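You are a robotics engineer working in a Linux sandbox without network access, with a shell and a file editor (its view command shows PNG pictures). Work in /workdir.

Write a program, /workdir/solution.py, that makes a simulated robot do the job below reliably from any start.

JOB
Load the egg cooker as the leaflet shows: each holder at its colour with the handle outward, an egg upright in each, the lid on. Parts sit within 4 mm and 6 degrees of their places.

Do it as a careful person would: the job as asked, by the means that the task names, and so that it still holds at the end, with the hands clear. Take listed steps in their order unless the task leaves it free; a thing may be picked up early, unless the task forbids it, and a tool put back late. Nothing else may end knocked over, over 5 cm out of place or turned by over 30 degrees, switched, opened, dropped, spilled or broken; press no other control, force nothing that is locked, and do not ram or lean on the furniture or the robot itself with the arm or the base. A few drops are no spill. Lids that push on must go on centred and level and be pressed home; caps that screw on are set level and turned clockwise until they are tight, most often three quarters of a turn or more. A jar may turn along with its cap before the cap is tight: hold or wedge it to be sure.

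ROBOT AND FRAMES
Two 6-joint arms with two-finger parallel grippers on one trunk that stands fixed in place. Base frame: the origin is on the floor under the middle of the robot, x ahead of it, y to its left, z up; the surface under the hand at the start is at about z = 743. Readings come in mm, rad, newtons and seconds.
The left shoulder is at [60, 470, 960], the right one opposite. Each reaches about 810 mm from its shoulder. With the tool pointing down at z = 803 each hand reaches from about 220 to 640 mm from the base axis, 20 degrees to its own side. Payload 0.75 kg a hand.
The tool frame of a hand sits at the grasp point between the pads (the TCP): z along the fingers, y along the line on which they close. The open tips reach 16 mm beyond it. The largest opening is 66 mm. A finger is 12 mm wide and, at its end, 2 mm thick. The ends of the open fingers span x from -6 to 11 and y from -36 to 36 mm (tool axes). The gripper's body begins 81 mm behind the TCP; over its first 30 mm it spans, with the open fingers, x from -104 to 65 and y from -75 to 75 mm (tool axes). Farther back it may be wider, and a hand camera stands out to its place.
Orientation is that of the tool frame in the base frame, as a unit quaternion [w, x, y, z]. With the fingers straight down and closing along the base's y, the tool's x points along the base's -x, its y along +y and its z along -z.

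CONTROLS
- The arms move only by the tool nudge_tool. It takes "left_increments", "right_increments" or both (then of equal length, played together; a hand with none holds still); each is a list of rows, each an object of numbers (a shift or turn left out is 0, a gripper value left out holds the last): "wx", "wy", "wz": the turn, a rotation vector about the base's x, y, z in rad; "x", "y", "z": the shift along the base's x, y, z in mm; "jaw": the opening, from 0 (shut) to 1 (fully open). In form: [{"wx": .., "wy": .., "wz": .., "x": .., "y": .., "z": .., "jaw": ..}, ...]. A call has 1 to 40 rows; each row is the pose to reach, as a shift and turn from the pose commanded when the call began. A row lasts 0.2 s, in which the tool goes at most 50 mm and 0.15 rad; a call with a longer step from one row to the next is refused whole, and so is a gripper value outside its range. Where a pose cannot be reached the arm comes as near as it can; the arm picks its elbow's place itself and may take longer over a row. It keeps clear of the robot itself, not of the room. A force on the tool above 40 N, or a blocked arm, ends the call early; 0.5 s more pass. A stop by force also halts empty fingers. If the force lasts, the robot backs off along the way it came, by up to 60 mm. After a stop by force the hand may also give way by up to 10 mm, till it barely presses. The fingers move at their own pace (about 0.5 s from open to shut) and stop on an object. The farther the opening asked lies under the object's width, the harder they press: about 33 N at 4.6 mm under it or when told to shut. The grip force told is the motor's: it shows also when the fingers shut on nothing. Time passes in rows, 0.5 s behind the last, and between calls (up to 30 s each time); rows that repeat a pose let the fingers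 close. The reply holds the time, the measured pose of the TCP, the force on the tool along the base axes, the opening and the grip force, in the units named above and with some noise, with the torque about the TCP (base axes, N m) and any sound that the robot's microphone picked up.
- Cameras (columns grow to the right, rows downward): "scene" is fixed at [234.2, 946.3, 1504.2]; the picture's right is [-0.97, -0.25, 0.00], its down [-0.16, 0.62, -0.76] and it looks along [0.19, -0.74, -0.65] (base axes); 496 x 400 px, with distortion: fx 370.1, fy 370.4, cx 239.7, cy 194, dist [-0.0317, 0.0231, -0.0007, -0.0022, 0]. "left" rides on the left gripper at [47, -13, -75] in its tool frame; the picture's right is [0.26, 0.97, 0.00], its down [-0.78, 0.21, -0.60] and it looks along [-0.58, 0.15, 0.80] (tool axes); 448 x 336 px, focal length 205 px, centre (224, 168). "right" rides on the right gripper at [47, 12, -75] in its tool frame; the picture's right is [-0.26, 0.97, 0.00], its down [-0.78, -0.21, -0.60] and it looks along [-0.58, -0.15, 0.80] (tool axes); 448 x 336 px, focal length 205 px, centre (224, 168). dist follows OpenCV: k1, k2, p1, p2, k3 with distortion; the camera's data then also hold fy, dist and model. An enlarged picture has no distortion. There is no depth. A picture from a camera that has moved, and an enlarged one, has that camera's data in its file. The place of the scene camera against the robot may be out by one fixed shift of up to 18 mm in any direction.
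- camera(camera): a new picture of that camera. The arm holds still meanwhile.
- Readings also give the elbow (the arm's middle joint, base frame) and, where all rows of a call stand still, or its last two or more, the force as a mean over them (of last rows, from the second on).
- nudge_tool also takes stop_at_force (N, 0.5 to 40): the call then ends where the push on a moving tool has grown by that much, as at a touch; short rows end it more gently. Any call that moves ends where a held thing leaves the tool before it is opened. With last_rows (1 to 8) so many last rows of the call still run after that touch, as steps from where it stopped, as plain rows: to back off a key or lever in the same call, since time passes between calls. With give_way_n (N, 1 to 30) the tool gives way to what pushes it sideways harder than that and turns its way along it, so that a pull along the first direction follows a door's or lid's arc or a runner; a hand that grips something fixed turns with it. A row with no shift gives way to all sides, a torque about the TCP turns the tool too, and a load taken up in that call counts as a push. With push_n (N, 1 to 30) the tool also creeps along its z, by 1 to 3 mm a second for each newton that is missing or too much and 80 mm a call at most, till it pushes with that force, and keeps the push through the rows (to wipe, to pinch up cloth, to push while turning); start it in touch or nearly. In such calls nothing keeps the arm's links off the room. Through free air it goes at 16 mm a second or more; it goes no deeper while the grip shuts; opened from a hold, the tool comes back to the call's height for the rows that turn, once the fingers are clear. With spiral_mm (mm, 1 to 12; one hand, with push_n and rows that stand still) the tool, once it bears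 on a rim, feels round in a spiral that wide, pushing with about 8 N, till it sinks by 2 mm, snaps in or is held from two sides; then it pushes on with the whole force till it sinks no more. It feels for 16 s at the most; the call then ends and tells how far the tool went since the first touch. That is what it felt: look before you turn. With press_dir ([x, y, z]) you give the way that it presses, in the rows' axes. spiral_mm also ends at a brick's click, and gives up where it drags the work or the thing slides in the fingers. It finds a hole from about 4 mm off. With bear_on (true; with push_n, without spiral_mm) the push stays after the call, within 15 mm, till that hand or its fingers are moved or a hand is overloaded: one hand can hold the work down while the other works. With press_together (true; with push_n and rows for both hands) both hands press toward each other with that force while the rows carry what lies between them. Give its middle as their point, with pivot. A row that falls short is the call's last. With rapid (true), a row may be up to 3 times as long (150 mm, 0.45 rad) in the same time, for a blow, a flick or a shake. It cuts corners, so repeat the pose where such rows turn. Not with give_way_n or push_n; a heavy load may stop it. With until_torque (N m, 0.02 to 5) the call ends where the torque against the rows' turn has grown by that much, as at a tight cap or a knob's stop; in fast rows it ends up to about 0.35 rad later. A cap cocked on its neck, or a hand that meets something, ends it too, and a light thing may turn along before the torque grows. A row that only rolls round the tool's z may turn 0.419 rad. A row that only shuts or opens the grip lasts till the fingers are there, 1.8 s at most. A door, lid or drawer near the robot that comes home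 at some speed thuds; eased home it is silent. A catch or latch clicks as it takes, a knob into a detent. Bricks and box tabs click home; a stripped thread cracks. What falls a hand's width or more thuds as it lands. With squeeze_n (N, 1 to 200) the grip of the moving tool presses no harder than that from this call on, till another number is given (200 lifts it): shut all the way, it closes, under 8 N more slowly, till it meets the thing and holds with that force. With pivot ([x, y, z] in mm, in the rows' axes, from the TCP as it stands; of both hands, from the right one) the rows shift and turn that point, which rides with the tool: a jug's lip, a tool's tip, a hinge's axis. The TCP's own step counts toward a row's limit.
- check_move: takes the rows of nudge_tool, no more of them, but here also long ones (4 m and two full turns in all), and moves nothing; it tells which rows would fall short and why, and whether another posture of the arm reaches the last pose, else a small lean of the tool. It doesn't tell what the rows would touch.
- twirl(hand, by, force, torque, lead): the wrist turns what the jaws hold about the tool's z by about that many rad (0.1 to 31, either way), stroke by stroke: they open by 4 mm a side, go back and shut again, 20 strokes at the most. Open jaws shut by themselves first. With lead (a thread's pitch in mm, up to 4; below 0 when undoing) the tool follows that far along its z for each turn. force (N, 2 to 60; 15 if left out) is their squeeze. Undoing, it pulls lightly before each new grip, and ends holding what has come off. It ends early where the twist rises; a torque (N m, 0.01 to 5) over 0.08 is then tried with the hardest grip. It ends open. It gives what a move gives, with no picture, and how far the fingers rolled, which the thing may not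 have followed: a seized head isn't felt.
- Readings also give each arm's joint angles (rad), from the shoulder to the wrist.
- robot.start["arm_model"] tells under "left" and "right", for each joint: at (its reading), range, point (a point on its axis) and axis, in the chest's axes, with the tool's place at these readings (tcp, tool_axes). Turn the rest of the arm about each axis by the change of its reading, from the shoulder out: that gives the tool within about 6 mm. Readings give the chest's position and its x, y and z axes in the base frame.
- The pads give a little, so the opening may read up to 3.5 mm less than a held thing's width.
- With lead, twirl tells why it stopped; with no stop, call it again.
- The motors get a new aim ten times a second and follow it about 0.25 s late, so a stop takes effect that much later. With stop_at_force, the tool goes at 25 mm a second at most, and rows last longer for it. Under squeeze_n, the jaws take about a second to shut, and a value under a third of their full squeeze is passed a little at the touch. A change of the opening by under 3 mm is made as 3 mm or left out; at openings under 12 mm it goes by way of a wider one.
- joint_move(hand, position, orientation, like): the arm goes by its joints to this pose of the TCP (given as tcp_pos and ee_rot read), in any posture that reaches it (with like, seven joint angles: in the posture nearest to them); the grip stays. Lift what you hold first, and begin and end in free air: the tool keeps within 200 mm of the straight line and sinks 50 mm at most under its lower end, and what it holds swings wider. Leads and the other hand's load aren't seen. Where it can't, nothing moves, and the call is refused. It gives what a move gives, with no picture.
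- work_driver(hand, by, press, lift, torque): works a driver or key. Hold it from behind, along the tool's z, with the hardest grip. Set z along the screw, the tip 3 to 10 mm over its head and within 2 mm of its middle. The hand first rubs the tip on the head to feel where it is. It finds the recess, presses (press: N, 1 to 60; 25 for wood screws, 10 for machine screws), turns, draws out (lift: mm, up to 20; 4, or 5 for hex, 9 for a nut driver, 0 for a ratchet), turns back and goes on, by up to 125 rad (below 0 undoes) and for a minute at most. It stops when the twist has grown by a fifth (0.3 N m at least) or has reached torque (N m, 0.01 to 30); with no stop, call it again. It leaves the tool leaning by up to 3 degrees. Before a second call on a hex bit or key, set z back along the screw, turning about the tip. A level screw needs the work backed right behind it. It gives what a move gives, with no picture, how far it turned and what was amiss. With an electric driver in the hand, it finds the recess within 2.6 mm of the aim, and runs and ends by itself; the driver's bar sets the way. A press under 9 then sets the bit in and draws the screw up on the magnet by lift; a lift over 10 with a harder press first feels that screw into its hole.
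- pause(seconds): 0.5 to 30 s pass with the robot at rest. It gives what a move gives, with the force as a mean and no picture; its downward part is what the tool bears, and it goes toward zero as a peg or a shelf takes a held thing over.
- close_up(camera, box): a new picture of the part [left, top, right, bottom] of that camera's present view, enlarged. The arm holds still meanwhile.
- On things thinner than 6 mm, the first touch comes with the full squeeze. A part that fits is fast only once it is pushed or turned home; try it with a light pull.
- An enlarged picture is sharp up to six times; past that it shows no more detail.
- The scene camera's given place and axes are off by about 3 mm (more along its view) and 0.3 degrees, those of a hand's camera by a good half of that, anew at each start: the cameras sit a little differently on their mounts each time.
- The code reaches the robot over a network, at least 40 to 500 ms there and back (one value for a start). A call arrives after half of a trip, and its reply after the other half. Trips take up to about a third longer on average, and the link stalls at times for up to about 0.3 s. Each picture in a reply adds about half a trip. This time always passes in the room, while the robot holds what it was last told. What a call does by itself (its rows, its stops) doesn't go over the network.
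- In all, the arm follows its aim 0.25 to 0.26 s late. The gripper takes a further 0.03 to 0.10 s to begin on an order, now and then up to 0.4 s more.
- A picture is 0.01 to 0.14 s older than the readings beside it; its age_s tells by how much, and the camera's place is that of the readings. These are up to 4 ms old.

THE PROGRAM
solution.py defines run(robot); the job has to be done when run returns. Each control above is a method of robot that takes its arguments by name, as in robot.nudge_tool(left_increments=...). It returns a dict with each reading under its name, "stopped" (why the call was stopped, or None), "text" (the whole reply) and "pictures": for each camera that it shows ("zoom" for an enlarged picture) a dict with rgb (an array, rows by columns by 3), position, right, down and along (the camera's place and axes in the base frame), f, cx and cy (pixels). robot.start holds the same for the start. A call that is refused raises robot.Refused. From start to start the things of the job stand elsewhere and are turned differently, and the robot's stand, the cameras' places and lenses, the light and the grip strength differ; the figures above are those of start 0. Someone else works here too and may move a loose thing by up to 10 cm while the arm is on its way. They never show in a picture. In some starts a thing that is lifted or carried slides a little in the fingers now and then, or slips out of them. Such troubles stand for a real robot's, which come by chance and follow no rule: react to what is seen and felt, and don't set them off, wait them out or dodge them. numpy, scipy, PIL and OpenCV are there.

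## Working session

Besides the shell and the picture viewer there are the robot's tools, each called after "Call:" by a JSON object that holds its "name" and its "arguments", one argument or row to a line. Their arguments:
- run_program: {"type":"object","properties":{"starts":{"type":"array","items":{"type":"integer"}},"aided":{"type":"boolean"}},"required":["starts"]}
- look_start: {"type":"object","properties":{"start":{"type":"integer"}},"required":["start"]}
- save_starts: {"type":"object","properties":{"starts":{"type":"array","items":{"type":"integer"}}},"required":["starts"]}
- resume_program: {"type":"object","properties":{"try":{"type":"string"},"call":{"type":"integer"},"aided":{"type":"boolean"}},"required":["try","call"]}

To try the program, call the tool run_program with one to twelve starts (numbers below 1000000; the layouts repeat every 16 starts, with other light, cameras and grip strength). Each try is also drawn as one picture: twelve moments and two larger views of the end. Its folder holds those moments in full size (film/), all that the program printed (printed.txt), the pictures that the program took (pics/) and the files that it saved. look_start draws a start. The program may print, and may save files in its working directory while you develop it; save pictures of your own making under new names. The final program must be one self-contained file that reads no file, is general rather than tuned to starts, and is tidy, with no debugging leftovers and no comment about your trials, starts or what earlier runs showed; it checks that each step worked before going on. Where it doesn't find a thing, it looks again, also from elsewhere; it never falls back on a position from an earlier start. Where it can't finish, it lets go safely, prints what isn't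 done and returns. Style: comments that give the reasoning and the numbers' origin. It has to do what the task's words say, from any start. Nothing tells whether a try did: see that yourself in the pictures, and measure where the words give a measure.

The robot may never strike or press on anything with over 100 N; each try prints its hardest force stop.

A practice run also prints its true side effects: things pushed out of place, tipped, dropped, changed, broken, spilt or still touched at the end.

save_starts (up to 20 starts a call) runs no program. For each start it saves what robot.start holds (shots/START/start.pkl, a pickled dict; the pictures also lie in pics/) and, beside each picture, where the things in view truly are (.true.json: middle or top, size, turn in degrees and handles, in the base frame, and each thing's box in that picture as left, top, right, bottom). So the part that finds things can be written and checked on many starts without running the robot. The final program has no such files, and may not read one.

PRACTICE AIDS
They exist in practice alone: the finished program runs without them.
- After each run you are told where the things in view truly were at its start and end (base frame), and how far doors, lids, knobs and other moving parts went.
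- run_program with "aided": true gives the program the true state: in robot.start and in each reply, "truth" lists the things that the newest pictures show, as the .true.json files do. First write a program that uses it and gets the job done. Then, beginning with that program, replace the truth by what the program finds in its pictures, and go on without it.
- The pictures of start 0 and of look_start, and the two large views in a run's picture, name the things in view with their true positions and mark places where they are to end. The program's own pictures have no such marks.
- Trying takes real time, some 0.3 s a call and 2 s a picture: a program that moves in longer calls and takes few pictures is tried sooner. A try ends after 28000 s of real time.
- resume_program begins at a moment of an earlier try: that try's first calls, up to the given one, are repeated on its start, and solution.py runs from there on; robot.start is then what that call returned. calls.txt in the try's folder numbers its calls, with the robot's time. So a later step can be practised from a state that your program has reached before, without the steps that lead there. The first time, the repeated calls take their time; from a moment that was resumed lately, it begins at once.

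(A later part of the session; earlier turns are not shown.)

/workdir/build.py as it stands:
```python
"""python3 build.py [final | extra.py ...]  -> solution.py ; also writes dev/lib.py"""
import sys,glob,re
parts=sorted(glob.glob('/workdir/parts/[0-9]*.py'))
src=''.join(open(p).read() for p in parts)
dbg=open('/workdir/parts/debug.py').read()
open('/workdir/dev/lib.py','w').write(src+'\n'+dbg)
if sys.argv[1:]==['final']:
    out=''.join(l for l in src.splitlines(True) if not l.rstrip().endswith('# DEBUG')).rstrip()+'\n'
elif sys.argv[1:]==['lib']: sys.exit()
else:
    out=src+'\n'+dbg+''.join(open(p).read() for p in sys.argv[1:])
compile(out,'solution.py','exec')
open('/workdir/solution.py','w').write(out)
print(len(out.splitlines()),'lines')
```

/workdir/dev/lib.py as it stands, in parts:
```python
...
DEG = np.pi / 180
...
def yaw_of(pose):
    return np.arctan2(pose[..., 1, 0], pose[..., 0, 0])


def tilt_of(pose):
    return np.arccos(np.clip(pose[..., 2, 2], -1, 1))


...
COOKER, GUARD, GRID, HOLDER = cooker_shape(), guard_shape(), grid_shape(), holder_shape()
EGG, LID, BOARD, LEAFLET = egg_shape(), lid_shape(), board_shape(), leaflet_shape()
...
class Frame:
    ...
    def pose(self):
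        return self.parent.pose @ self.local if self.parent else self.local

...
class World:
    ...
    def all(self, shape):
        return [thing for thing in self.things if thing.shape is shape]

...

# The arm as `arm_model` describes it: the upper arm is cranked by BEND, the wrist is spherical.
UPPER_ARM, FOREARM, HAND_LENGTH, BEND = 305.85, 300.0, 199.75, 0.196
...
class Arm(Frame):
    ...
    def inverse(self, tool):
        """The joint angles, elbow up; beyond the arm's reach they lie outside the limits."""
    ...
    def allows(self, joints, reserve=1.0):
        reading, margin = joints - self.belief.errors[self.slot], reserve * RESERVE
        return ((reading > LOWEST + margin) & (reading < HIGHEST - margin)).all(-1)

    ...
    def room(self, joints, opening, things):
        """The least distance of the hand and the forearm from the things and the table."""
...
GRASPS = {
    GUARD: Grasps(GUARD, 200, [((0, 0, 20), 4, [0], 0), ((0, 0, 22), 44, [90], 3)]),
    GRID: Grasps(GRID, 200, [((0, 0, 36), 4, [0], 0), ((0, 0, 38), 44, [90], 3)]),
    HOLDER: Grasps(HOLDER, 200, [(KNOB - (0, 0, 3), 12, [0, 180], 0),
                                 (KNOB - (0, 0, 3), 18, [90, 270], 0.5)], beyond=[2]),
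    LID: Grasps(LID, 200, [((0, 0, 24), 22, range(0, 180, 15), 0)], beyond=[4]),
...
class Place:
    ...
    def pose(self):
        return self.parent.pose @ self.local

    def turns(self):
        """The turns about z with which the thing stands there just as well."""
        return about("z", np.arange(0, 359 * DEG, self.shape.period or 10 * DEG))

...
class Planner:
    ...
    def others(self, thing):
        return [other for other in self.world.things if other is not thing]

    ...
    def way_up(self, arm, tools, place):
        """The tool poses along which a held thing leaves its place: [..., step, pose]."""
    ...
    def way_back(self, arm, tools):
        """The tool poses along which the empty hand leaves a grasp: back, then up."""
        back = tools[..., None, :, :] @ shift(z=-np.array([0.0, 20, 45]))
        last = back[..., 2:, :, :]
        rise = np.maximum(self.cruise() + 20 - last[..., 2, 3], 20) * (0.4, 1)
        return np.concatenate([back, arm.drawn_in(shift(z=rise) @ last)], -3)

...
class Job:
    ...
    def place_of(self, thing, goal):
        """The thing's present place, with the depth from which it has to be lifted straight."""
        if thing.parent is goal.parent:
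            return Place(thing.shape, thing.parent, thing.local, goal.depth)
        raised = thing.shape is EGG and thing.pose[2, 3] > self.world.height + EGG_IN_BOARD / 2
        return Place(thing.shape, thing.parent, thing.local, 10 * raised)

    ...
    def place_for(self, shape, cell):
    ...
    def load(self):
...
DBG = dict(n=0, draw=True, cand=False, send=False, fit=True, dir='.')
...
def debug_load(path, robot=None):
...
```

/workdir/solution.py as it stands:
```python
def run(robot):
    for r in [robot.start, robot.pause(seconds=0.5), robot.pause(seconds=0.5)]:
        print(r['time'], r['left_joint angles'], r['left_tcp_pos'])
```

```bash
cd /workdir && ls shots/0 shots/0/pics; python3 - <<'E'
import json,glob
for s in range(16):
    fs=glob.glob(f'shots/{s}/**/*scene*.true.json',recursive=True)
    seen={}
    for f in glob.glob(f'shots/{s}/**/*.true.json',recursive=True):
        d=json.load(open(f))
        if s==0 and 'scene' in f: print(json.dumps(d)[:900])
        L=d if isinstance(d,list) else d.get('things',d)
        for t in L:
            seen[t['name']]=t
    print(s, '; '.join(f"{n.replace(' holder','').replace('element ','')[:8]} {[round(v) for v in (t.get('middle') or t.get('top'))[:2]]}{round(t.get('turn',t.get('turn_deg',0)) or 0)}" for n,t in sorted(seen.items())))
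E
```

```text
shots/0:
pics
start.pkl

shots/0/pics:
000_left.json
000_left.png
000_left.true.json
000_right.json
000_right.png
000_right.true.json
000_scene.json
000_scene.png
000_scene.true.json
{"time_s": 0.0, "things": [{"name": "element guard", "centre": [271.0, 272.0, 760.0], "size": [200.0, 138.0, 34.0], "yaw": 39.0, "tilt": 0, "foot_top_z": [743.0, 777.0], "box": [246, 218, 328, 278]}, {"name": "holder grid", "centre": [564.0, 351.0, 769.0], "size": [199.0, 137.0, 52.0], "yaw": 69.0, "tilt": 0, "foot_top_z": [743.0, 795.0], "box": [132, 213, 221, 287]}, {"name": "red egg holder", "centre": [641.0, -173.0, 800.0], "size": [50.0, 60.0, 114.0], "yaw": 75.0, "tilt": 0, "foot_top_z": [743.0, 857.0], "box": [200, 117, 219, 147]}, {"name": "brown egg", "centre": [503.0, -405.0, 777.0], "size": [43.0, 43.0, 57.0], "yaw": -63.0, "tilt": 0, "foot_top_z": [749.0, 806.0], "box": [255, 105, 265, 117]}, {"name": "yellow egg holder", "centre": [338.0, 41.0, 800.0], "size": [50.0, 60.0, 114.0], "yaw": -119.0, "tilt": 0, "foot_top_z": [743.0, 857.0], "box": [271, 158, 294, 199]}, {"name": Traceback (most recent call last):
  File "<stdin>", line 11, in <module>
  File "<stdin>", line 11, in <genexpr>
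TypeError: 'NoneType' object is not subscriptable
```

```bash
cd /workdir && cat > dev/layouts.py <<'E'
import json,glob
def layout(s):
    seen=[]
    for f in sorted(glob.glob(f'/workdir/shots/{s}/pics/*.true.json')):
        for t in json.load(open(f))['things']:
            if not any(t['centre']==u['centre'] for u in seen): seen.append(t)
    return seen
if __name__=='__main__':
  for s in range(16):
    L=layout(s)
    print(s, '; '.join(f"{t['name'].replace(' egg holder','').split()[-1][:6]} {t['centre'][0]:.0f},{t['centre'][1]:.0f}/{t['yaw']:.0f}" for t in sorted(L,key=lambda t:t['name']) if t['name']!='brown egg'), '| eggs',[(round(t['centre'][0]),round(t['centre'][1])) for t in L if t['name']=='brown egg'])
E
python3 dev/layouts.py
```

```text
0 black 364,-203/152; blue 464,-261/-83; lid 667,592/-176; guard 271,272/39; green 552,-212/117; grid 564,351/69; red 641,-173/75; white 590,-53/-50; yellow 338,41/-119 | eggs [(503, -405), (533, -464), (562, -375), (592, -434), (774, -271), (700, -253)]
1 black 327,-150/52; blue 461,-259/-79; lid 314,619/-9; guard 301,368/134; green 527,-121/105; grid 568,422/104; red 676,-178/98; white 600,-62/-101; yellow 412,-63/84 | eggs [(593, -279), (605, -344), (657, -266), (599, -434), (722, -253), (735, -318)]
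2 black 474,-136/-48; blue 426,-223/-109; lid 741,623/7; guard 362,441/1; green 621,-104/97; grid 782,425/-94; red 611,-190/75; white 494,-35/-95; yellow 397,9/114 | eggs [(520, -278), (515, -343), (586, -282), (581, -348), (773, -265), (778, -331)]
3 black 479,-151/-163; blue 352,-182/152; lid 593,563/13; guard 311,236/-110; green 621,-183/77; grid 552,350/-111; red 637,-292/96; white 626,-94/-170; yellow 371,-92/-179 | eggs [(582, -388), (412, -437), (647, -375), (660, -439), (712, -362), (725, -426)]
4 black 389,-190/78; blue 506,-233/120; lid 454,615/30; board 604,-339/-82; guard 458,383/16; green 521,-107/-54; grid 691,413/-70; red 629,-208/98; white 626,-65/-84; yellow 391,-81/145 | eggs [(534, -316), (643, -453), (599, -306), (609, -372), (665, -297), (783, -377)]
5 black 350,42/-58; blue 459,-187/5; lid 676,653/-5; guard 394,415/84; green 616,-109/-19; grid 784,405/21; red 563,-200/80; white 616,-24/88; yellow 385,-75/104 | eggs [(369, -207), (444, -275), (627, -308), (644, -372), (690, -291), (708, -354)]
6 black 399,-98/-96; blue 450,-252/-92; lid 408,620/0; guard 458,400/-114; green 585,-119/94; grid 747,425/-158; red 595,-194/101; white 617,-37/124; yellow 364,39/-138 | eggs [(547, -299), (470, -420), (613, -291), (631, -436), (678, -284), (774, -363)]
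7 black 547,-119/-117; blue 400,-134/173; lid 571,667/51; guard 427,406/128; green 566,-24/85; grid 809,417/-91; red 658,-187/68; white 749,3/-74; yellow 459,-51/20 | eggs [(569, -268), (522, -435), (635, -271), (591, -424), (701, -275), (779, -264)]
8 black 417,-100/-96; blue 327,-136/71; lid 517,665/-6; board 582,-255/-92; guard 408,433/0; green 463,5/61; grid 718,465/-81; red 581,-133/87; white 571,0/-59; yellow 365,98/-80 | eggs [(426, -305), (515, -285), (584, -222), (469, -403), (649, -224), (647, -290)]
9 black 315,-14/-149; blue 538,-113/-84; lid 443,723/99; guard 308,450/-97; green 530,-35/128; grid 521,484/110; red 670,38/-57; white 581,59/-77; yellow 326,115/30 | eggs [(520, -238), (545, -299), (581, -213), (606, -274), (730, -152), (667, -249)]
10 black 420,-143/-114; blue 310,-189/-106; lid 711,528/138; board 583,-381/-102; guard 505,334/4; green 626,-166/89; grid 749,289/77; red 581,-246/91; white 600,-76/-89; yellow 408,-34/-146 | eggs [(383, -343), (337, -400), (590, -349), (577, -414), (655, -363), (641, -427)]
11 black 457,-111/-69; blue 374,-197/170; lid 608,601/-169; guard 405,359/-120; green 631,-122/94; grid 729,399/-170; red 588,-230/99; white 624,-45/-90; yellow 349,77/-68 | eggs [(590, -338), (496, -311), (656, -338), (656, -404), (722, -338), (722, -404)]
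12 black 302,-30/-29; blue 509,-176/-94; lid 551,649/-177; guard 525,432/159; green 531,-104/74; grid 745,417/-90; red 589,-203/73; white 556,-28/-91; yellow 315,135/2 | eggs [(514, -304), (485, -364), (573, -333), (544, -392), (753, -293), (604, -421)]
13 black 417,-130/-96; blue 450,-276/1; lid 590,638/158; guard 400,402/-16; green 626,-179/81; grid 769,363/-129; red 568,-255/89; white 590,-77/115; yellow 332,-19/-2 | eggs [(284, -343), (317, -424), (597, -341), (559, -490), (663, -351), (653, -416)]
14 black 471,-280/-129; blue 378,-326/-149; lid 560,519/-99; board 583,-409/-91; guard 364,284/-70; green 622,-204/-16; grid 762,314/-92; red 618,-294/-62; white 523,-156/-100; yellow 422,-129/-32 | eggs [(518, -374), (516, -440), (584, -376), (556, -554), (650, -377), (648, -443)]
15 black 488,-146/84; blue 348,-166/-147; lid 536,576/-11; board 533,-417/-91; guard 325,354/-129; green 637,-149/106; grid 659,376/-88; red 609,-266/116; white 675,-41/60; yellow 305,-33/113 | eggs [(468, -382), (466, -448), (534, -384), (532, -450), (600, -385), (711, -322)]
```

```bash
cd /workdir && for s in 2 5 7; do echo == $s; grep -v "fit#\|found" runs/022_start$s/log.txt | cut -c1-220 | tail -n 14; done; ls runs/022_start7
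```

```text
== 2
[152] put costs 0.0
[156] in hand True 3.5 [ 0.3 -0.1  0.2  0.   0.2 -0. ] 
[158] in hand True 3.5 [ 0.3 -0.1  0.2  0.1  0.2 -0. ] 
[166] hover [ 0.8 -0.  76.9  0.  -0.   0. ]
[167] down 60.0 [ 0.6 -1.1 56.5 -0.1 -0.   0. ] [5.1, -3.8, -1.0]
[167] in hand True 3.5 [ 0.5 -0.2  0.2 -0.  -0.1 -0.1] 
[170] down 6 [-1.  -1.8  2.4 -0.2  0.1  0.3] [-2.4, 2.3, -0.5]
[178] hover [ 1.2 -1.   3.3 -0.   0.  -0.1]
[179] down 0 [ 0.7 -1.3  0.  -0.1  0.1 -0.1] [0.5, 0.7, 5.9]
[180] press 2.5 [ 1.4  0.1  0.8  0.1 -0.3  0.1] [4.0, -3.9, 7.9]
[180] before release 
[186] left True [ 1.9 -0.1  0.8  0.1 -0.1  0.1] est [554.1 137.8 791.7] tilt 0.2 truth [([553.0, 142.0, 791.0], 0, 88.0)]
saved 1 t = 185.7
[186] plan holder grid take [2.1 inf] leave [ 0. inf] -> left 4.7 goal tilt 44 w 44.0 up in tool [-39.7   0.  -41.3]
== 5
[179] hover [-0.   1.4  4.   0.4 -0.2  0. ]
[180] down 0 [-0.2  0.3  0.6  0.  -0.1  0.1] [-5.3, 3.4, 2.2]
[181] press 2.5 [-0.3  0.9  0.6  0.1  0.   0. ] [3.1, -1.7, 6.3]
[181] before release 
[187] left True [-0.2  1.5  1.   0.2  0.1  0.2] est [521.  141.7 791.8] tilt 0.2 truth [([513.0, 144.0, 791.0], 0, -91.0)]
saved 1 t = 186.6
[187] no way [inf inf] [ 0. inf]
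[187] TROUBLE there is no way to bring the holder grid to its place
[196] no way [inf inf] [ 0. inf]
[196] TROUBLE there is no way to bring the holder grid to its place
[196] no way [inf inf] [ 0. inf]
[196] TROUBLE there is no way to bring the holder grid to its place
[196] no way [inf inf] [ 0. inf]
[196] TROUBLE there is no way to bring the holder grid to its place
== 7
[210] hover [ 0.3 -0.6  4.8 -0.2 -0.1  0.2]
[211] down 0 [ 0.1 -0.3  1.6 -0.1 -0.   0.1] [1.1, -0.6, 1.8]
[212] press 2.5 [ 0.2  0.4  1.   0.1 -0.  -0. ] [0.6, -2.0, 6.9]
[212] before release 
[218] left True [ 0.8  0.8  0.9 -0.   0.  -0.1] est [603.3 146.9 795.5] tilt 0.0 truth [([595.0, 153.0, 793.0], 0, 87.0)]
saved 1 t = 217.7
[218] no way [inf inf] [0.4 inf]
[218] TROUBLE there is no way to bring the holder grid to its place
[230] no way [inf inf] [0.4 inf]
[230] TROUBLE there is no way to bring the holder grid to its place
[230] no way [inf inf] [0.4 inf]
[230] TROUBLE there is no way to bring the holder grid to its place
[230] no way [inf inf] [0.4 inf]
[230] TROUBLE there is no way to bring the holder grid to its place
calls.txt
egg029.pkl
egg030.pkl
egg031.pkl
egg032.pkl
egg033.pkl
egg034.pkl
film
film.png
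fit001.jpg
fit002.jpg
fit003.jpg
fit004.jpg
fit005.jpg
fit006.jpg
fit007.jpg
fit008.jpg
fit009.jpg
fit010.jpg
fit011.jpg
fit012.jpg
fit013.jpg
fit014.jpg
fit015.jpg
fit016.jpg
fit017.jpg
fit018.jpg
fit019.jpg
fit020.jpg
fit021.jpg
fit022.jpg
fit023.jpg
fit024.jpg
fit025.jpg
fit026.jpg
fit027.jpg
fit028.jpg
fit029.jpg
fit030.jpg
fit031.jpg
fit032.jpg
fit033.jpg
fit034.jpg
fit035.jpg
fit036.jpg
fit037.jpg
fit038.jpg
fit039.jpg
fit040.jpg
fit041.jpg
fit042.jpg
fit043.jpg
fit044.jpg
fit045.jpg
fit046.jpg
fit047.jpg
fit048.jpg
fit049.jpg
fit050.jpg
fit051.jpg
fit052.jpg
fit053.jpg
fit054.jpg
fit055.jpg
fit056.jpg
fit057.jpg
fit058.jpg
fit059.jpg
fit060.jpg
fit061.jpg
fit062.jpg
fit063.jpg
fit064.jpg
fit065.jpg
fit066.jpg
fit067.jpg
fit068.jpg
fit069.jpg
fit070.jpg
fit071.jpg
fit072.jpg
fit073.jpg
fit074.jpg
fit075.jpg
fit076.jpg
fit077.jpg
fit078.jpg
fit079.jpg
fit080.jpg
fit081.jpg
fit082.jpg
fit083.jpg
fit084.jpg
fit085.jpg
fit086.jpg
fit087.jpg
fit088.jpg
fit089.jpg
fit090.jpg
fit091.jpg
fit092.jpg
fit093.jpg
fit094.jpg
fit095.jpg
fit096.jpg
fit097.jpg
fit098.jpg
fit099.jpg
fit100.jpg
fit101.jpg
fit102.jpg
fit103.jpg
fit104.jpg
fit105.jpg
fit106.jpg
fit107.jpg
fit108.jpg
fit109.jpg
fit110.jpg
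fit111.jpg
job00.pkl
job01.pkl
log.txt
pics
printed.txt
solution.py
```

```bash
cd /workdir && export OMP_NUM_THREADS=1 && python3 build.py lib && cd dev && cat > off7.py <<'E'
from lib import *
DBG['screen']=True
for s in (2,5,7):
    job=debug_load(f'../runs/022_start{s}/job01.pkl');pl=job.planner;w=job.world;arm=job.arms[0]
    print('==',s,[(str(t),t.pose[:2,3].round().tolist(),round(yaw_of(t.pose)/DEG)) for t in w.things if t.shape in (COOKER,LEAFLET,GRID,LID)],w.height)
    th=w.all(GRID)[0];place=job.place_of(th,job.place_for(GRID,None));G=GRASPS[GRID]
    tools=place.pose@place.turns()[:,None]@G.poses
    lifted=pl.way_up(arm,tools,place);back=pl.way_back(arm,tools)
    for t in range(2):
      for g in range(len(G.poses)):
        j=arm.inverse(tools[t,g])
        wr=norm(tools[t,g][:3,3]-HAND_LENGTH*tools[t,g][:3,2]-arm.shoulder)
        if wr<612:
            print(t,G.widths[g],round(180-tilt_of(tools[t,g])/DEG),round(wr),(j*100).round(),arm.allows(arm.inverse(back[t,g]))*1,arm.allows(arm.inverse(lifted[t,g]))*1,arm.room(arm.inverse(back[t,g]),G.widths[g]+22,pl.others(th)).min().round(),G.costs[g].round(1))
print([(G.widths[g],round(np.arcsin(G.poses[g][2,0])/DEG)) for g in range(len(G.poses))])
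E
python3 off7.py
```

```text
== 2 [('cooker', [554.0, 140.0], -92), ('leaflet', [717.0, 33.0], -86), ('holder grid', [785.0, 420.0], 86), ('lid', [744.0, 618.0], 6)] 744.298904164022
0 44.0 34 603 [  -7.  129.   37.   -1.   88. -313.] [0 0 0 0 0] [0 0 0 0 0 0 0] 25.0 3.7
0 44.0 39 589 [  -7.  116.   67.   -1.   63. -313.] [0 0 0 0 0] [0 0 0 0 0 0 0] 25.0 4.0
0 44.0 44 576 [  -7.  110.   83.   -1.   44. -312.] [0 0 0 0 0] [0 0 0 0 0 0 0] 25.0 4.2
0 44.0 49 564 [  -7.  107.   94.   -2.   28. -311.] [0 0 0 0 0] [0 0 0 0 0 0 0] 21.0 4.5
0 44.0 54 554 [  -7.  106.  103.   -6.   12. -308.] [0 0 0 0 0] [0 0 0 0 0 0 0] 7.0 4.8
0 44.0 58 546 [  -7.  105.  110. -289.    3.  -25.] [0 0 0 0 0] [0 0 0 0 0 0 0] -6.0 5.1
0 44.0 63 539 [  -7.  106.  114. -310.   17.   -4.] [0 0 0 0 0] [0 0 0 0 0 0 0] -19.0 5.5
0 44.0 68 535 [  -7.  108.  117. -311.   30.   -2.] [0 0 0 0 0] [0 0 0 0 0 0 0] -32.0 5.9
0 44.0 73 533 [  -7.  111.  119. -312.   43.   -2.] [0 0 0 0 0] [0 0 0 0 0 0 0] -44.0 6.3
0 44.0 78 533 [  -7.  114.  119. -313.   55.   -1.] [0 0 0 0 0] [0 0 0 0 0 0 0] -55.0 6.8
1 44.0 78 533 [  -7.  113.  119. -313.   54.  313.] [0 0 0 0 0] [0 0 0 0 0 0 0] -4.0 6.8
1 44.0 73 533 [  -7.  110.  119. -312.   42.  313.] [0 0 0 0 0] [0 0 0 0 0 0 0] 4.0 6.3
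1 44.0 68 536 [  -7.  107.  117. -311.   29.  312.] [0 0 0 0 0] [0 0 0 0 0 0 0] 13.0 5.9
1 44.0 63 541 [  -7.  106.  113. -309.   15.  310.] [0 0 0 0 0] [0 0 0 0 0 0 0] 23.0 5.5
1 44.0 58 548 [  -7.  105.  108. -244.    1.  244.] [0 0 0 0 0] [0 0 0 0 0 0 1] 25.0 5.1
1 44.0 54 557 [ -7. 106. 100.  -5.  14.   5.] [0 0 0 0 0] [0 0 0 0 1 1 1] 25.0 4.8
1 44.0 49 568 [ -7. 108.  91.  -2.  30.   2.] [1 1 0 1 1] [1 1 1 1 1 1 1] 25.0 4.5
1 44.0 44 580 [ -7. 112.  78.  -1.  47.   2.] [1 1 1 1 1] [1 1 1 1 1 1 1] 25.0 4.2
1 44.0 39 594 [ -7. 119.  60.  -1.  67.   1.] [0 1 1 1 1] [0 1 1 1 1 1 1] 25.0 4.0
1 44.0 34 608 [ -7. 137.  20.  -1.  98.   1.] [0 0 1 1 1] [0 0 1 1 1 1 1] 25.0 3.7
== 5 [('cooker', [520.0, 142.0], -92), ('leaflet', [751.0, -11.0], -86), ('holder grid', [796.0, 400.0], 20), ('lid', [690.0, 649.0], 175)] 744.1060406384579
0 4.0 68 574 [ -25.  123.   84.  165.   56. -191.] [0 1 1 1 1] [0 0 1 1 1 1 1] 11.0 2.9
0 4.0 63 578 [ -24.  122.   80.  141.   53. -168.] [0 1 1 1 1] [0 0 1 1 1 1 1] 20.0 2.5
0 4.0 59 584 [ -23.  122.   74.  114.   54. -142.] [0 1 1 1 1] [0 0 1 1 1 1 1] 25.0 2.1
0 4.0 54 591 [ -22.  124.   64.   89.   60. -116.] [0 1 1 1 1] [0 0 0 1 1 1 1] 25.0 1.8
0 4.0 49 600 [-21. 129.  49.  66.  71. -93.] [0 1 1 1 1] [0 0 0 1 1 1 1] 25.0 1.5
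0 4.0 44 610 [-20. 141.  20.  48.  91. -73.] [0 0 1 1 1] [0 0 0 1 1 1 1] 25.0 1.2
1 4.0 44 606 [-20. 142.  20.  49.  90. 240.] [0 0 1 1 1] [0 0 0 1 1 1 1] 25.0 1.2
1 4.0 49 596 [-21. 127.  55.  70.  68. 217.] [0 1 1 1 1] [0 0 0 1 1 1 1] 18.0 1.5
1 4.0 54 588 [-23. 123.  68.  92.  59. 194.] [0 1 1 1 1] [0 0 0 1 1 1 1] 5.0 1.8
1 4.0 59 582 [-23. 122.  76. 118.  54. 169.] [0 1 1 1 1] [0 0 1 1 1 1 1] -9.0 2.1
1 4.0 63 577 [-24. 122.  82. 144.  53. 143.] [0 1 1 1 1] [0 0 1 1 1 1 1] -22.0 2.5
1 4.0 68 574 [-25. 123.  85. 167.  56. 120.] [0 1 1 1 1] [0 0 0 1 1 1 1] -34.0 2.9
1 4.0 73 572 [-26. 126.  86. 186.  61. 102.] [0 1 1 1 1] [0 0 0 1 1 1 1] -46.0 3.3
== 7 [('cooker', [603.0, 148.0], -94), ('leaflet', [832.0, 73.0], -97), ('holder grid', [821.0, 409.0], 88), ('lid', [587.0, 661.0], 51)] 747.5546762835983
0 44.0 49 601 [ -9. 131.  45.   9.  54. 303.] [0 0 0 0 0] [0 0 0 0 0 0 0] 21.0 4.5
0 44.0 54 591 [ -9. 124.  65.  15.  33. 296.] [0 0 0 0 0] [0 0 0 0 0 0 0] 7.0 4.8
0 44.0 58 582 [-10. 121.  76.  32.  17. 279.] [0 0 0 0 0] [0 0 0 0 0 0 0] -6.0 5.1
0 44.0 63 575 [-10. 120.  83. 147.   6. 164.] [0 0 0 0 0] [0 0 0 0 0 0 0] -19.0 5.5
0 44.0 68 571 [-10. 121.  88. 273.  15.  38.] [0 0 0 0 0] [0 0 0 0 0 0 0] -31.0 5.9
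0 44.0 73 568 [-10. 123.  90. 291.  27.  20.] [0 0 0 0 0] [0 0 0 0 0 0 0] -43.0 6.3
0 44.0 78 568 [-10. 126.  91. 298.  39.  14.] [0 0 0 0 0] [0 0 0 0 0 0 0] -55.0 6.8
1 44.0 78 568 [ -10.  125.   91.  297.   38. -300.] [0 0 0 0 0] [0 0 0 0 0 0 0] -4.0 6.8
1 44.0 73 569 [ -10.  122.   90.  290.   26. -293.] [0 0 0 0 0] [0 0 0 0 0 0 0] 5.0 6.3
1 44.0 68 572 [ -10.  120.   87.  268.   13. -271.] [0 0 0 0 0] [0 0 0 0 0 0 0] 13.0 5.9
1 44.0 63 577 [ -10.  120.   81.  113.    6. -116.] [0 0 0 0 0] [0 0 0 0 0 1 1] 23.0 5.5
1 44.0 58 585 [-10. 121.  73.  28.  19. -30.] [0 0 0 0 1] [0 0 1 1 1 1 1] 25.0 5.1
1 44.0 54 594 [ -9. 125.  60.  13.  36. -16.] [0 1 1 1 1] [0 0 0 1 1 1 1] 25.0 4.8
1 44.0 49 605 [ -9. 136.  33.   8.  61. -10.] [0 1 1 1 1] [0 0 0 1 1 1 1] 25.0 4.5
[(np.float64(4.0), -68), (np.float64(4.0), -63), (np.float64(4.0), -59), (np.float64(4.0), -54), (np.float64(4.0), -49), (np.float64(4.0), -44), (np.float64(4.0), -39), (np.float64(4.0), -34), (np.float64(4.0), -29), (np.float64(4.0), -24), (np.float64(4.0), -20), (np.float64(4.0), -15), (np.float64(4.0), -10), (np.float64(4.0), -5), (np.float64(4.0), 0), (np.float64(4.0), 5), (np.float64(4.0), 10), (np.float64(4.0), 15), (np.float64(4.0), 20), (np.float64(4.0), 24), (np.float64(4.0), 29), (np.float64(4.0), 34), (np.float64(4.0), 39), (np.float64(4.0), 44), (np.float64(4.0), 49), (np.float64(4.0), 54), (np.float64(4.0), 59), (np.float64(4.0), 63), (np.float64(4.0), 68), (np.float64(4.0), 73), (np.float64(44.0), -78), (np.float64(44.0), -73), (np.float64(44.0), -68), (np.float64(44.0), -63), (np.float64(44.0), -59), (np.float64(44.0), -54), (np.float64(44.0), -49), (np.float64(44.0), -44), (np.float64(44.0), -39), (np.float64(44.0), -34), (np.float64(44.0), -29), (np.float64(44.0), -24), (np.float64(44.0), -20), (np.float64(44.0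), -15), (np.float64(44.0), -10), (np.float64(44.0), -5), (np.float64(44.0), 0), (np.float64(44.0), 5), (np.float64(44.0), 10), (np.float64(44.0), 15), (np.float64(44.0), 20), (np.float64(44.0), 24), (np.float64(44.0), 29), (np.float64(44.0), 34), (np.float64(44.0), 39), (np.float64(44.0), 44), (np.float64(44.0), 49), (np.float64(44.0), 54), (np.float64(44.0), 59), (np.float64(44.0), 63), (np.float64(44.0), 68), (np.float64(44.0), 73), (np.float64(44.0), 78)]
```

```bash
cd /workdir/dev && python3 - <<'E'
from layouts import *
import pickle
for s in (7,23,39,1007,500007,3,19,0,16):
    L=layout(s)
    print(s, '; '.join(f"{t['name'].replace(' egg holder','').split()[-1][:6]} {t['centre'][0]:.0f},{t['centre'][1]:.0f}/{t['yaw']:.0f}" for t in sorted(L,key=lambda t:t['name']) if t['name']!='brown egg'), L[0]['foot_top_z'])
d=pickle.load(open('/workdir/shots/7/start.pkl','rb'))
print(d['arm_model']['left'])
E
grep "found" ../runs/022_start7/log.txt
```

```text
7 black 547,-119/-117; blue 400,-134/173; lid 571,667/51; guard 427,406/128; green 566,-24/85; grid 809,417/-91; red 658,-187/68; white 749,3/-74; yellow 459,-51/20 [746.0, 780.0]
23 black 500,-67/-117; blue 353,-81/173; lid 525,720/51; board 586,-252/-93; guard 380,459/128; green 519,28/85; grid 762,470/-91; red 611,-135/68; white 702,55/-74; yellow 412,2/20 [744.0, 778.0]
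39 black 500,-67/-117; blue 353,-81/173; lid 525,720/51; board 586,-252/-93; guard 380,459/128; green 519,28/85; grid 762,470/-91; red 611,-135/68; white 702,55/-74; yellow 412,2/20 [733.0, 767.0]
1007 black 488,-146/84; blue 348,-166/-147; lid 536,576/-11; board 533,-416/-91; guard 325,354/-129; green 637,-149/106; grid 659,376/-88; red 609,-265/116; white 675,-41/60; yellow 305,-32/113 [741.0, 775.0]
500007 black 553,-20/-117; blue 406,-34/173; lid 577,767/51; guard 433,506/128; green 572,75/85; grid 815,517/-91; red 664,-88/68; white 754,103/-74; yellow 465,49/20 [750.0, 784.0]
3 black 479,-151/-163; blue 352,-182/152; lid 593,563/13; guard 311,236/-110; green 621,-183/77; grid 552,350/-111; red 637,-292/96; white 626,-94/-170; yellow 371,-92/-179 [738.0, 772.0]
19 black 479,-151/-163; blue 352,-182/152; lid 593,563/13; board 654,-407/-79; guard 311,236/-110; green 621,-183/77; grid 552,350/-111; red 637,-292/96; white 626,-94/-170; yellow 371,-92/-179 [738.0, 772.0]
0 black 364,-203/152; blue 464,-261/-83; lid 667,592/-176; guard 271,272/39; green 552,-212/117; grid 564,351/69; red 641,-173/75; white 590,-53/-50; yellow 338,41/-119 [743.0, 777.0]
16 black 364,-203/152; blue 464,-261/-83; lid 667,592/-176; board 577,-404/-63; guard 271,272/39; green 552,-212/117; grid 564,351/69; red 641,-173/75; white 590,-53/-50; yellow 338,41/-119 [744.0, 778.0]
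{'at': [0.8978, 0.26162, 0.0, 1.41564, -0.00052, 1.48824, 0.89396], 'range': [[-3.05433, 3.05433], [-1.81514, 1.22173], [0.0, 0.0], [0.03491, 3.10669], [-3.05433, 3.05433], [-1.8326, 2.19911], [-3.05433, 3.05433]], 'point': [[60.0, 470.0, -48.1], [60.0, 470.0, 0.0], [60.0, 470.0, 0.0], [144.2, 364.4, 274.4], [268.2, 208.8, 253.2], [330.1, 131.1, 242.5], [328.6, 133.1, 137.8]], 'axis': [[0.0, 0.0, -1.0], [0.782, 0.6233, 0.0], [0.0, 0.0, 0.0], [0.782, 0.6233, 0.0], [-0.6198, 0.7776, 0.1062], [0.782, 0.6232, 0.0006], [0.0144, -0.019, 0.9997]], 'slides': [False, False, False, False, False, False, False], 'tcp': [327.3, 134.9, 42.8], 'tool_axes': [[-0.9999, 0.003, 0.0137], [0.0033, 0.9998, 0.0189], [-0.0136, 0.019, -0.9997]]}
[18] found cooker [596.6 152.7 801.1] 0
[18] found leaflet [915.   75.  874.2] 0
[18] found element guard [431.2 407.2 763. ] 0
[18] found holder grid [814.9 417.9 771.6] 0
[18] found lid [576.2 668.3 761.7] 0
[18] found egg board [ 636.5 -301.9  755.8] 0
[18] found egg [ 783.2 -263.6  774.5] 0
[18] found egg [ 594.8 -422.8  774.5] 0
[18] found egg [ 525.2 -433.5  774.5] 0
[18] found egg [ 572.9 -267.8  780.5] 0
[18] found egg [ 705.  -275.4  780.5] 0
[18] found egg [ 639.  -271.7  780.5] 0
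[18] found blue holder [ 403.8 -133.4  802.7] 0
[18] found yellow holder [462.9 -49.1 802.7] 0
[18] found red holder [ 661.8 -186.   802.6] 0
[18] found black holder [ 551.1 -118.5  802.5] 0
[18] found white holder [753.1   3.7 802.4] 0
[157] found green holder [572.3 -29.3 804.3] 0
```

View /workdir/runs/022_start7/film.png

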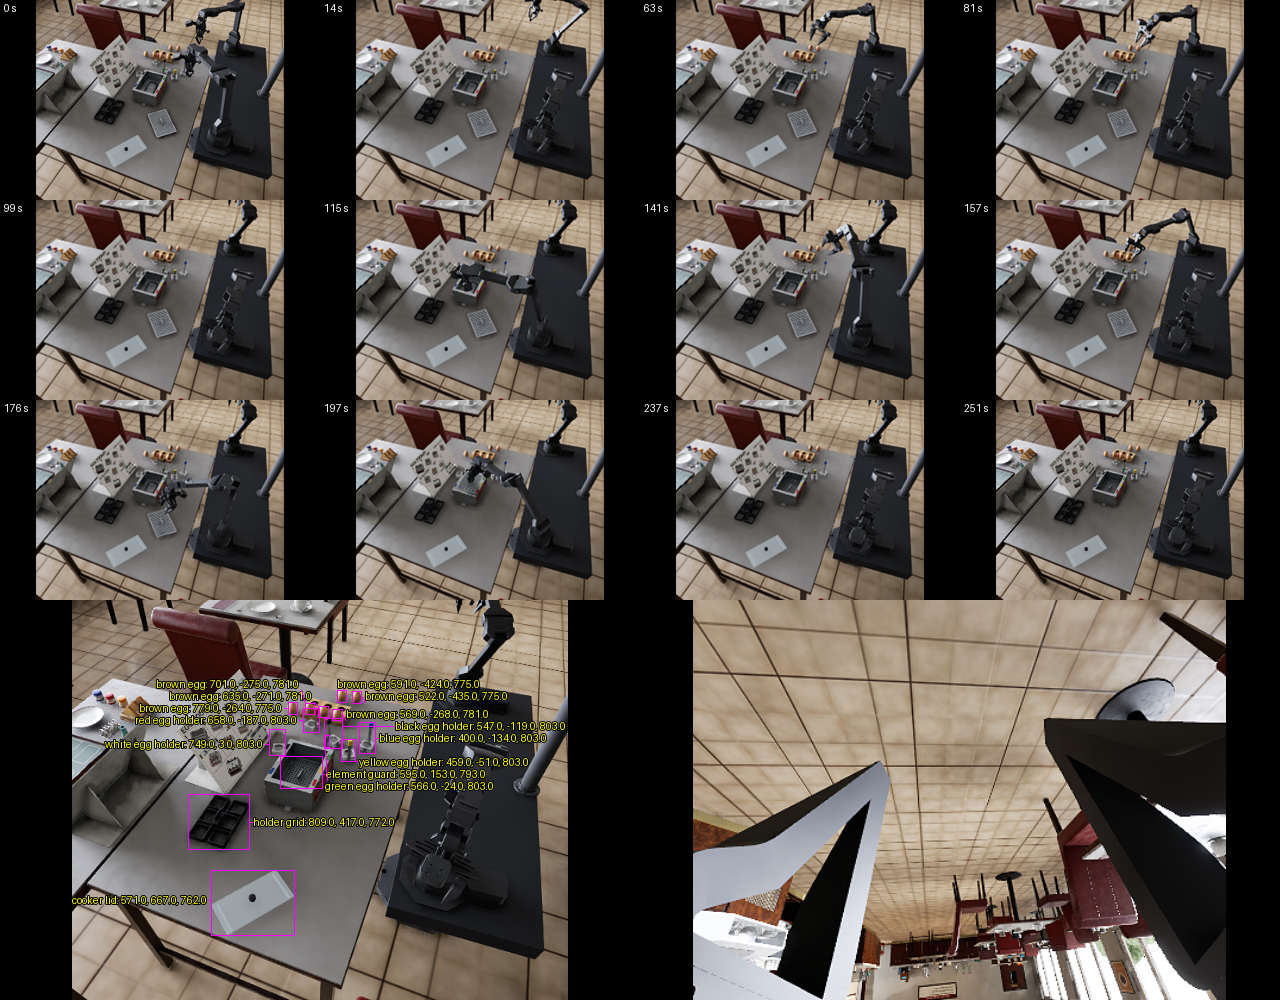

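Call:
{"name": "save_starts", "arguments": {
  "starts": [17,18,20,21,22,24,25,26,27,28,29,30,31,34,37,38,55,71,87,103]
}}

```text
shots/17: start.pkl, pics/000_scene.true.json, pics/000_right.true.json, pics/000_left.true.json
shots/18: start.pkl, pics/000_scene.true.json, pics/000_right.true.json, pics/000_left.true.json
shots/20: start.pkl, pics/000_scene.true.json, pics/000_right.true.json, pics/000_left.true.json
shots/21: start.pkl, pics/000_scene.true.json, pics/000_right.true.json, pics/000_left.true.json
shots/22: start.pkl, pics/000_scene.true.json, pics/000_right.true.json, pics/000_left.true.json
shots/24: start.pkl, pics/000_scene.true.json, pics/000_right.true.json, pics/000_left.true.json
shots/25: start.pkl, pics/000_scene.true.json, pics/000_right.true.json, pics/000_left.true.json
shots/26: start.pkl, pics/000_scene.true.json, pics/000_right.true.json, pics/000_left.true.json
shots/27: start.pkl, pics/000_scene.true.json, pics/000_right.true.json, pics/000_left.true.json
shots/28: start.pkl, pics/000_scene.true.json, pics/000_right.true.json, pics/000_left.true.json
shots/29: start.pkl, pics/000_scene.true.json, pics/000_right.true.json, pics/000_left.true.json
shots/30: start.pkl, pics/000_scene.true.json, pics/000_right.true.json, pics/000_left.true.json
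shots/31: start.pkl, pics/000_scene.true.json, pics/000_right.true.json, pics/000_left.true.json
shots/34: start.pkl, pics/000_scene.true.json, pics/000_right.true.json, pics/000_left.true.json
shots/37: start.pkl, pics/000_scene.true.json, pics/000_right.true.json, pics/000_left.true.json
shots/38: start.pkl, pics/000_scene.true.json, pics/000_right.true.json, pics/000_left.true.json
shots/55: start.pkl, pics/000_scene.true.json, pics/000_right.true.json, pics/000_left.true.json
shots/71: start.pkl, pics/000_scene.true.json, pics/000_right.true.json, pics/000_left.true.json
shots/87: start.pkl, pics/000_scene.true.json, pics/000_right.true.json, pics/000_left.true.json
shots/103: start.pkl, pics/000_scene.true.json, pics/000_right.true.json, pics/000_left.true.json
```

```bash
cd /workdir/dev && cat > reach.py <<'E'
from layouts import *
import os,numpy as np
S=sorted((int(x) for x in os.listdir('../shots')),key=lambda s:(s%16,s))
for s in S:
    L=layout(s);L0=layout(s%16)
    g=lambda L,n:[np.array(t['centre']) for t in L if n in t['name']]
    off=g(L,'grid')[0]-g(L0,'grid')[0] if g(L,'grid') else None
    r=lambda c:round(min(np.hypot(c[0]-60,c[1]-470),np.hypot(c[0]-60,c[1]+470)))
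    print(s%16,s,off,'grid',[r(c) for c in g(L,'grid')],'lid',[r(c) for c in g(L,'lid')],'holders',sorted(r(c) for c in g(L,'egg holder'))[-2:],'egg',max(r(c) for c in g(L,'brown')))
E
python3 reach.py
```

```text
0 0 [0. 0. 0.] grid [518] lid [619] holders [653, 674] egg 741
0 16 [0. 0. 1.] grid [518] lid [619] holders [653, 674] egg 741
1 1 [0. 0. 0.] grid [510] lid [294] holders [677, 682] egg 697
1 17 [0. 0. 5.] grid [510] lid [294] holders [677, 682] egg 696
2 2 [0. 0. 0.] grid [723] lid [698] holders [618, 670] egg 742
2 18 [0. 0. 2.] grid [723] lid [698] holders [618, 669] egg 742
2 34 [  -3. -100.  -13.] grid [733] lid [679] holders [577, 618] egg 718
3 3 [0. 0. 0.] grid [506] lid [541] holders [630, 680] egg 666
3 19 [0. 0. 0.] grid [506] lid [541] holders [630, 680] egg 666
4 4 [0. 0. 0.] grid [634] lid [420] holders [626, 696] egg 729
4 20 [ 0.  0. -4.] grid [634] lid [420] holders [626, 696] egg 729
5 5 [0. 0. 0.] grid [727] lid [643] holders [663, 713] egg 658
5 21 [ 0.  0. -5.] grid [727] lid [643] holders [663, 713] egg 658
5 37 [ -1. -50. -12.] grid [732] lid [629] holders [636, 682] egg 650
6 6 [0. 0. 0.] grid [688] lid [379] holders [632, 706] egg 722
6 22 [ 0.  0. 14.] grid [688] lid [379] holders [632, 706] egg 722
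6 38 [ 0.  0. 11.] grid [688] lid [379] holders [632, 706] egg 722
7 7 [0. 0. 0.] grid [751] lid [548] holders [675, 832] egg 748
7 23 [-47.  53.  -2.] grid [702] lid [528] holders [645, 764] egg 720
7 39 [-47.  53. -13.] grid [702] lid [528] holders [645, 764] egg 720
7 55 [0. 0. 1.] grid [751] lid [549] holders [674, 832] egg 748
7 71 [-47.  53. -15.] grid [702] lid [528] holders [645, 764] egg 720
7 87 [-47.  53.  -6.] grid [702] lid [528] holders [645, 764] egg 720
7 103 [  0.   0. -11.] grid [751] lid [549] holders [674, 832] egg 748
7 500007 [  6. 100.   4.] grid [756] lid [596] holders [715, 785] egg 787
8 8 [0. 0. 0.] grid [658] lid [497] holders [620, 694] egg 638
8 24 [0. 0. 0.] grid [658] lid [496] holders [620, 694] egg 638
9 9 [0. 0. 0.] grid [461] lid [459] holders [664, 747] egg 742
9 25 [0. 0. 8.] grid [461] lid [459] holders [664, 747] egg 742
10 10 [0. 0. 0.] grid [712] lid [654] holders [642, 668] egg 605
10 26 [0. 0. 5.] grid [712] lid [654] holders [642, 668] egg 605
11 11 [0. 0. 0.] grid [673] lid [563] holders [669, 706] egg 675
11 27 [-54. -97. -15.] grid [638] lid [495] holders [574, 606] egg 608
12 12 [0. 0. 0.] grid [687] lid [523] holders [596, 664] egg 715
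12 28 [  0.   0. -14.] grid [687] lid [523] holders [596, 664] egg 715
13 13 [0. 0. 0.] grid [717] lid [556] holders [636, 660] egg 615
13 29 [0. 0. 2.] grid [717] lid [556] holders [636, 660] egg 615
14 14 [0. 0. 0.] grid [719] lid [502] holders [585, 622] egg 597
14 30 [ 0.  0. -7.] grid [719] lid [502] holders [585, 622] egg 597
15 15 [0. 0. 0.] grid [606] lid [488] holders [660, 750] egg 668
15 31 [ 0.  0. -7.] grid [606] lid [488] holders [660, 750] egg 668
15 1007 [ 0.  0. -3.] grid [606] lid [488] holders [660, 750] egg 668
```

```bash
cd /workdir && export OMP_NUM_THREADS=1 && grep "fit#" runs/022_start5/log.txt | sed -n 17,32p | cut -c1-150; grep "found" runs/022_start5/log.txt | cut -c1-80 | head -3; python3 dev/replay.py runs/022_start5 | cut -c1-250; ls runs/022_start5/pics | head -80 | tr '\n' ' '
```

```text
   fit#17 scene red holder: q=0.88 hits=125 step=[-1.9  0.8  2.4] [-0.1  0.   0.1] s=0
   fit#18 scene white holder: q=0.92 hits=120 step=[-0.3  0.2  0.3] [-0.1 -0.   0.1] s=0
   fit#19 right cooker: q=0.94 hits=394 step=[-1.3  0.5 -0.9] [ 0.  -0.1 -0.1] s=4
   fit#20 right cooker: q=0.96 hits=397 step=[-0.1  0.4 -0.5] [-0. -0.  0.] s=1
   fit#21 right cooker: q=0.94 hits=315 step=[-0.6 -0.5 -1.3] [ 0.2  0.1 -0. ] s=4
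   fit#22 right cooker: q=0.96 hits=394 step=[-0.2  0.5 -0.7] [-0.1 -0.   0. ] s=2
   fit#23 right cooker: q=0.90 hits=355 step=[-0.3  0.2 -0.6] [-0.  0. -0.] s=1
   fit#24 left cooker: q=0.93 hits=365 step=[0.2 0.1 0.1] [-0.1  0.1 -0. ] s=1
   fit#25 left cooker: q=0.96 hits=302 step=[ 0.5 -0.5 -0.6] [0.  0.1 0. ] s=2
   fit#26 left cooker: q=0.93 hits=296 step=[-2.8 -0.6  3.4] [ 0.4 -0.5 -0.2] s=73
   fit#27 left cooker: q=0.89 hits=265 step=[ 0.4 -0.4 -0.3] [ 0.1  0.1 -0.1] s=2
   fit#28 left cooker: q=0.92 hits=327 step=[ 0.6 -0.3 -0.1] [0.  0.1 0.1] s=2
   fit#29 left element guard: q=0.95 hits=192 step=[ 3.1 -0.7  0.6] [-0.  -0.  -0.2] s=14
   fit#30 left element guard: q=0.98 hits=163 step=[ 0.7  0.5 -0.2] [ 0.1  0.2 -0.1] s=5
   fit#31 left element guard: q=0.96 hits=144 step=[ 0.3 -0.4  0.2] [-0.   0.1 -0.1] s=2
   fit#32 left element guard: q=0.95 hits=101 step=[-0.2 -0.8 -0.4] [-0.2  0.  -0.3] s=2
[14] found cooker [518.3 155.4 799.9] 0
[14] found leaflet [839.8   9.6 873.2] 0
[14] found element guard [400.3 420.7 760.8] 0
   fit#19 right cooker: q=0.94 hits=393 step=[-1.4  0.6 -0.9] [ 0.  -0.1 -0.1] s=5
   fit#20 right cooker: q=0.96 hits=397 step=[-0.1  0.4 -0.5] [-0. -0.  0.] s=1
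   fit#21 right cooker: q=0.94 hits=312 step=[-0.6 -0.5 -1.3] [ 0.1  0.1 -0. ] s=3
   fit#22 right cooker: q=0.96 hits=392 step=[-0.1  0.3 -0.2] [-0.  -0.1  0. ] s=1
   fit#23 right cooker: q=0.90 hits=352 step=[-0.3  0.1 -0.7] [ 0.  0. -0.] s=1
   fit#24 left cooker: q=0.93 hits=363 step=[0.3 0.1 0.1] [-0.1  0.1 -0. ] s=1
   fit#25 left cooker: q=0.96 hits=304 step=[ 0.4 -0.4 -0.5] [0.  0.1 0. ] s=1
   fit#26 left cooker: q=0.93 hits=296 step=[-2.8 -0.6  3.3] [ 0.4 -0.5 -0.2] s=72
   fit#27 left cooker: q=0.89 hits=267 step=[ 0.4 -0.4 -0.2] [ 0.1  0.  -0.1] s=2
   fit#28 left cooker: q=0.92 hits=325 step=[ 0.8 -0.2 -0.1] [-0.   0.1  0.1] s=2
runs/022_start5 [] offset [ 7.3 -3.9 -0.1] scatter [2.9 0.9 0.5] [-1.2 -0.  -0.1  2.2 -3.2 -2.5 -1.1  0.8 -1.4] [-0.9  0.2 -0.1  0.6  0.1 -4.   0.9  0.3  1.4]
000_left.json 000_left.png 000_right.json 000_right.png 000_scene.json 000_scene.png 008_zoom.json 008_zoom.png 009_zoom.json 009_zoom.png 010_zoom.json 010_zoom.png 011_zoom.json 011_zoom.png 012_zoom.json 012_zoom.png 013_zoom.json 013_zoom.png 014_zoom.json 014_zoom.png 015_zoom.json 015_zoom.png 016_zoom.json 016_zoom.png 017_zoom.json 017_zoom.png 018_zoom.json 018_zoom.png 019_zoom.json 019_zoom.png 020_zoom.json 020_zoom.png 021_zoom.json 021_zoom.png 022_zoom.json 022_zoom.png 023_zoom.json 023_zoom.png 024_zoom.json 024_zoom.png 025_zoom.json 025_zoom.png 026_zoom.json 026_zoom.png 027_zoom.json 027_zoom.png 028_zoom.json 028_zoom.png 029_zoom.json 029_zoom.png 030_zoom.json 030_zoom.png 031_zoom.json 031_zoom.png 032_zoom.json 032_zoom.png 037_right.json 037_right.png 040_right.json 040_right.png 044_right.json 044_right.png 046_right.json 046_right.png 049_right.json 049_right.png 056_left.json 056_left.png 060_left.json 060_left.png 065_left.json 065_left.png 071_left.json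 071_left.png 073_left.json 073_left.png 077_left.json 077_left.png 079_left.json 079_left.png 
```

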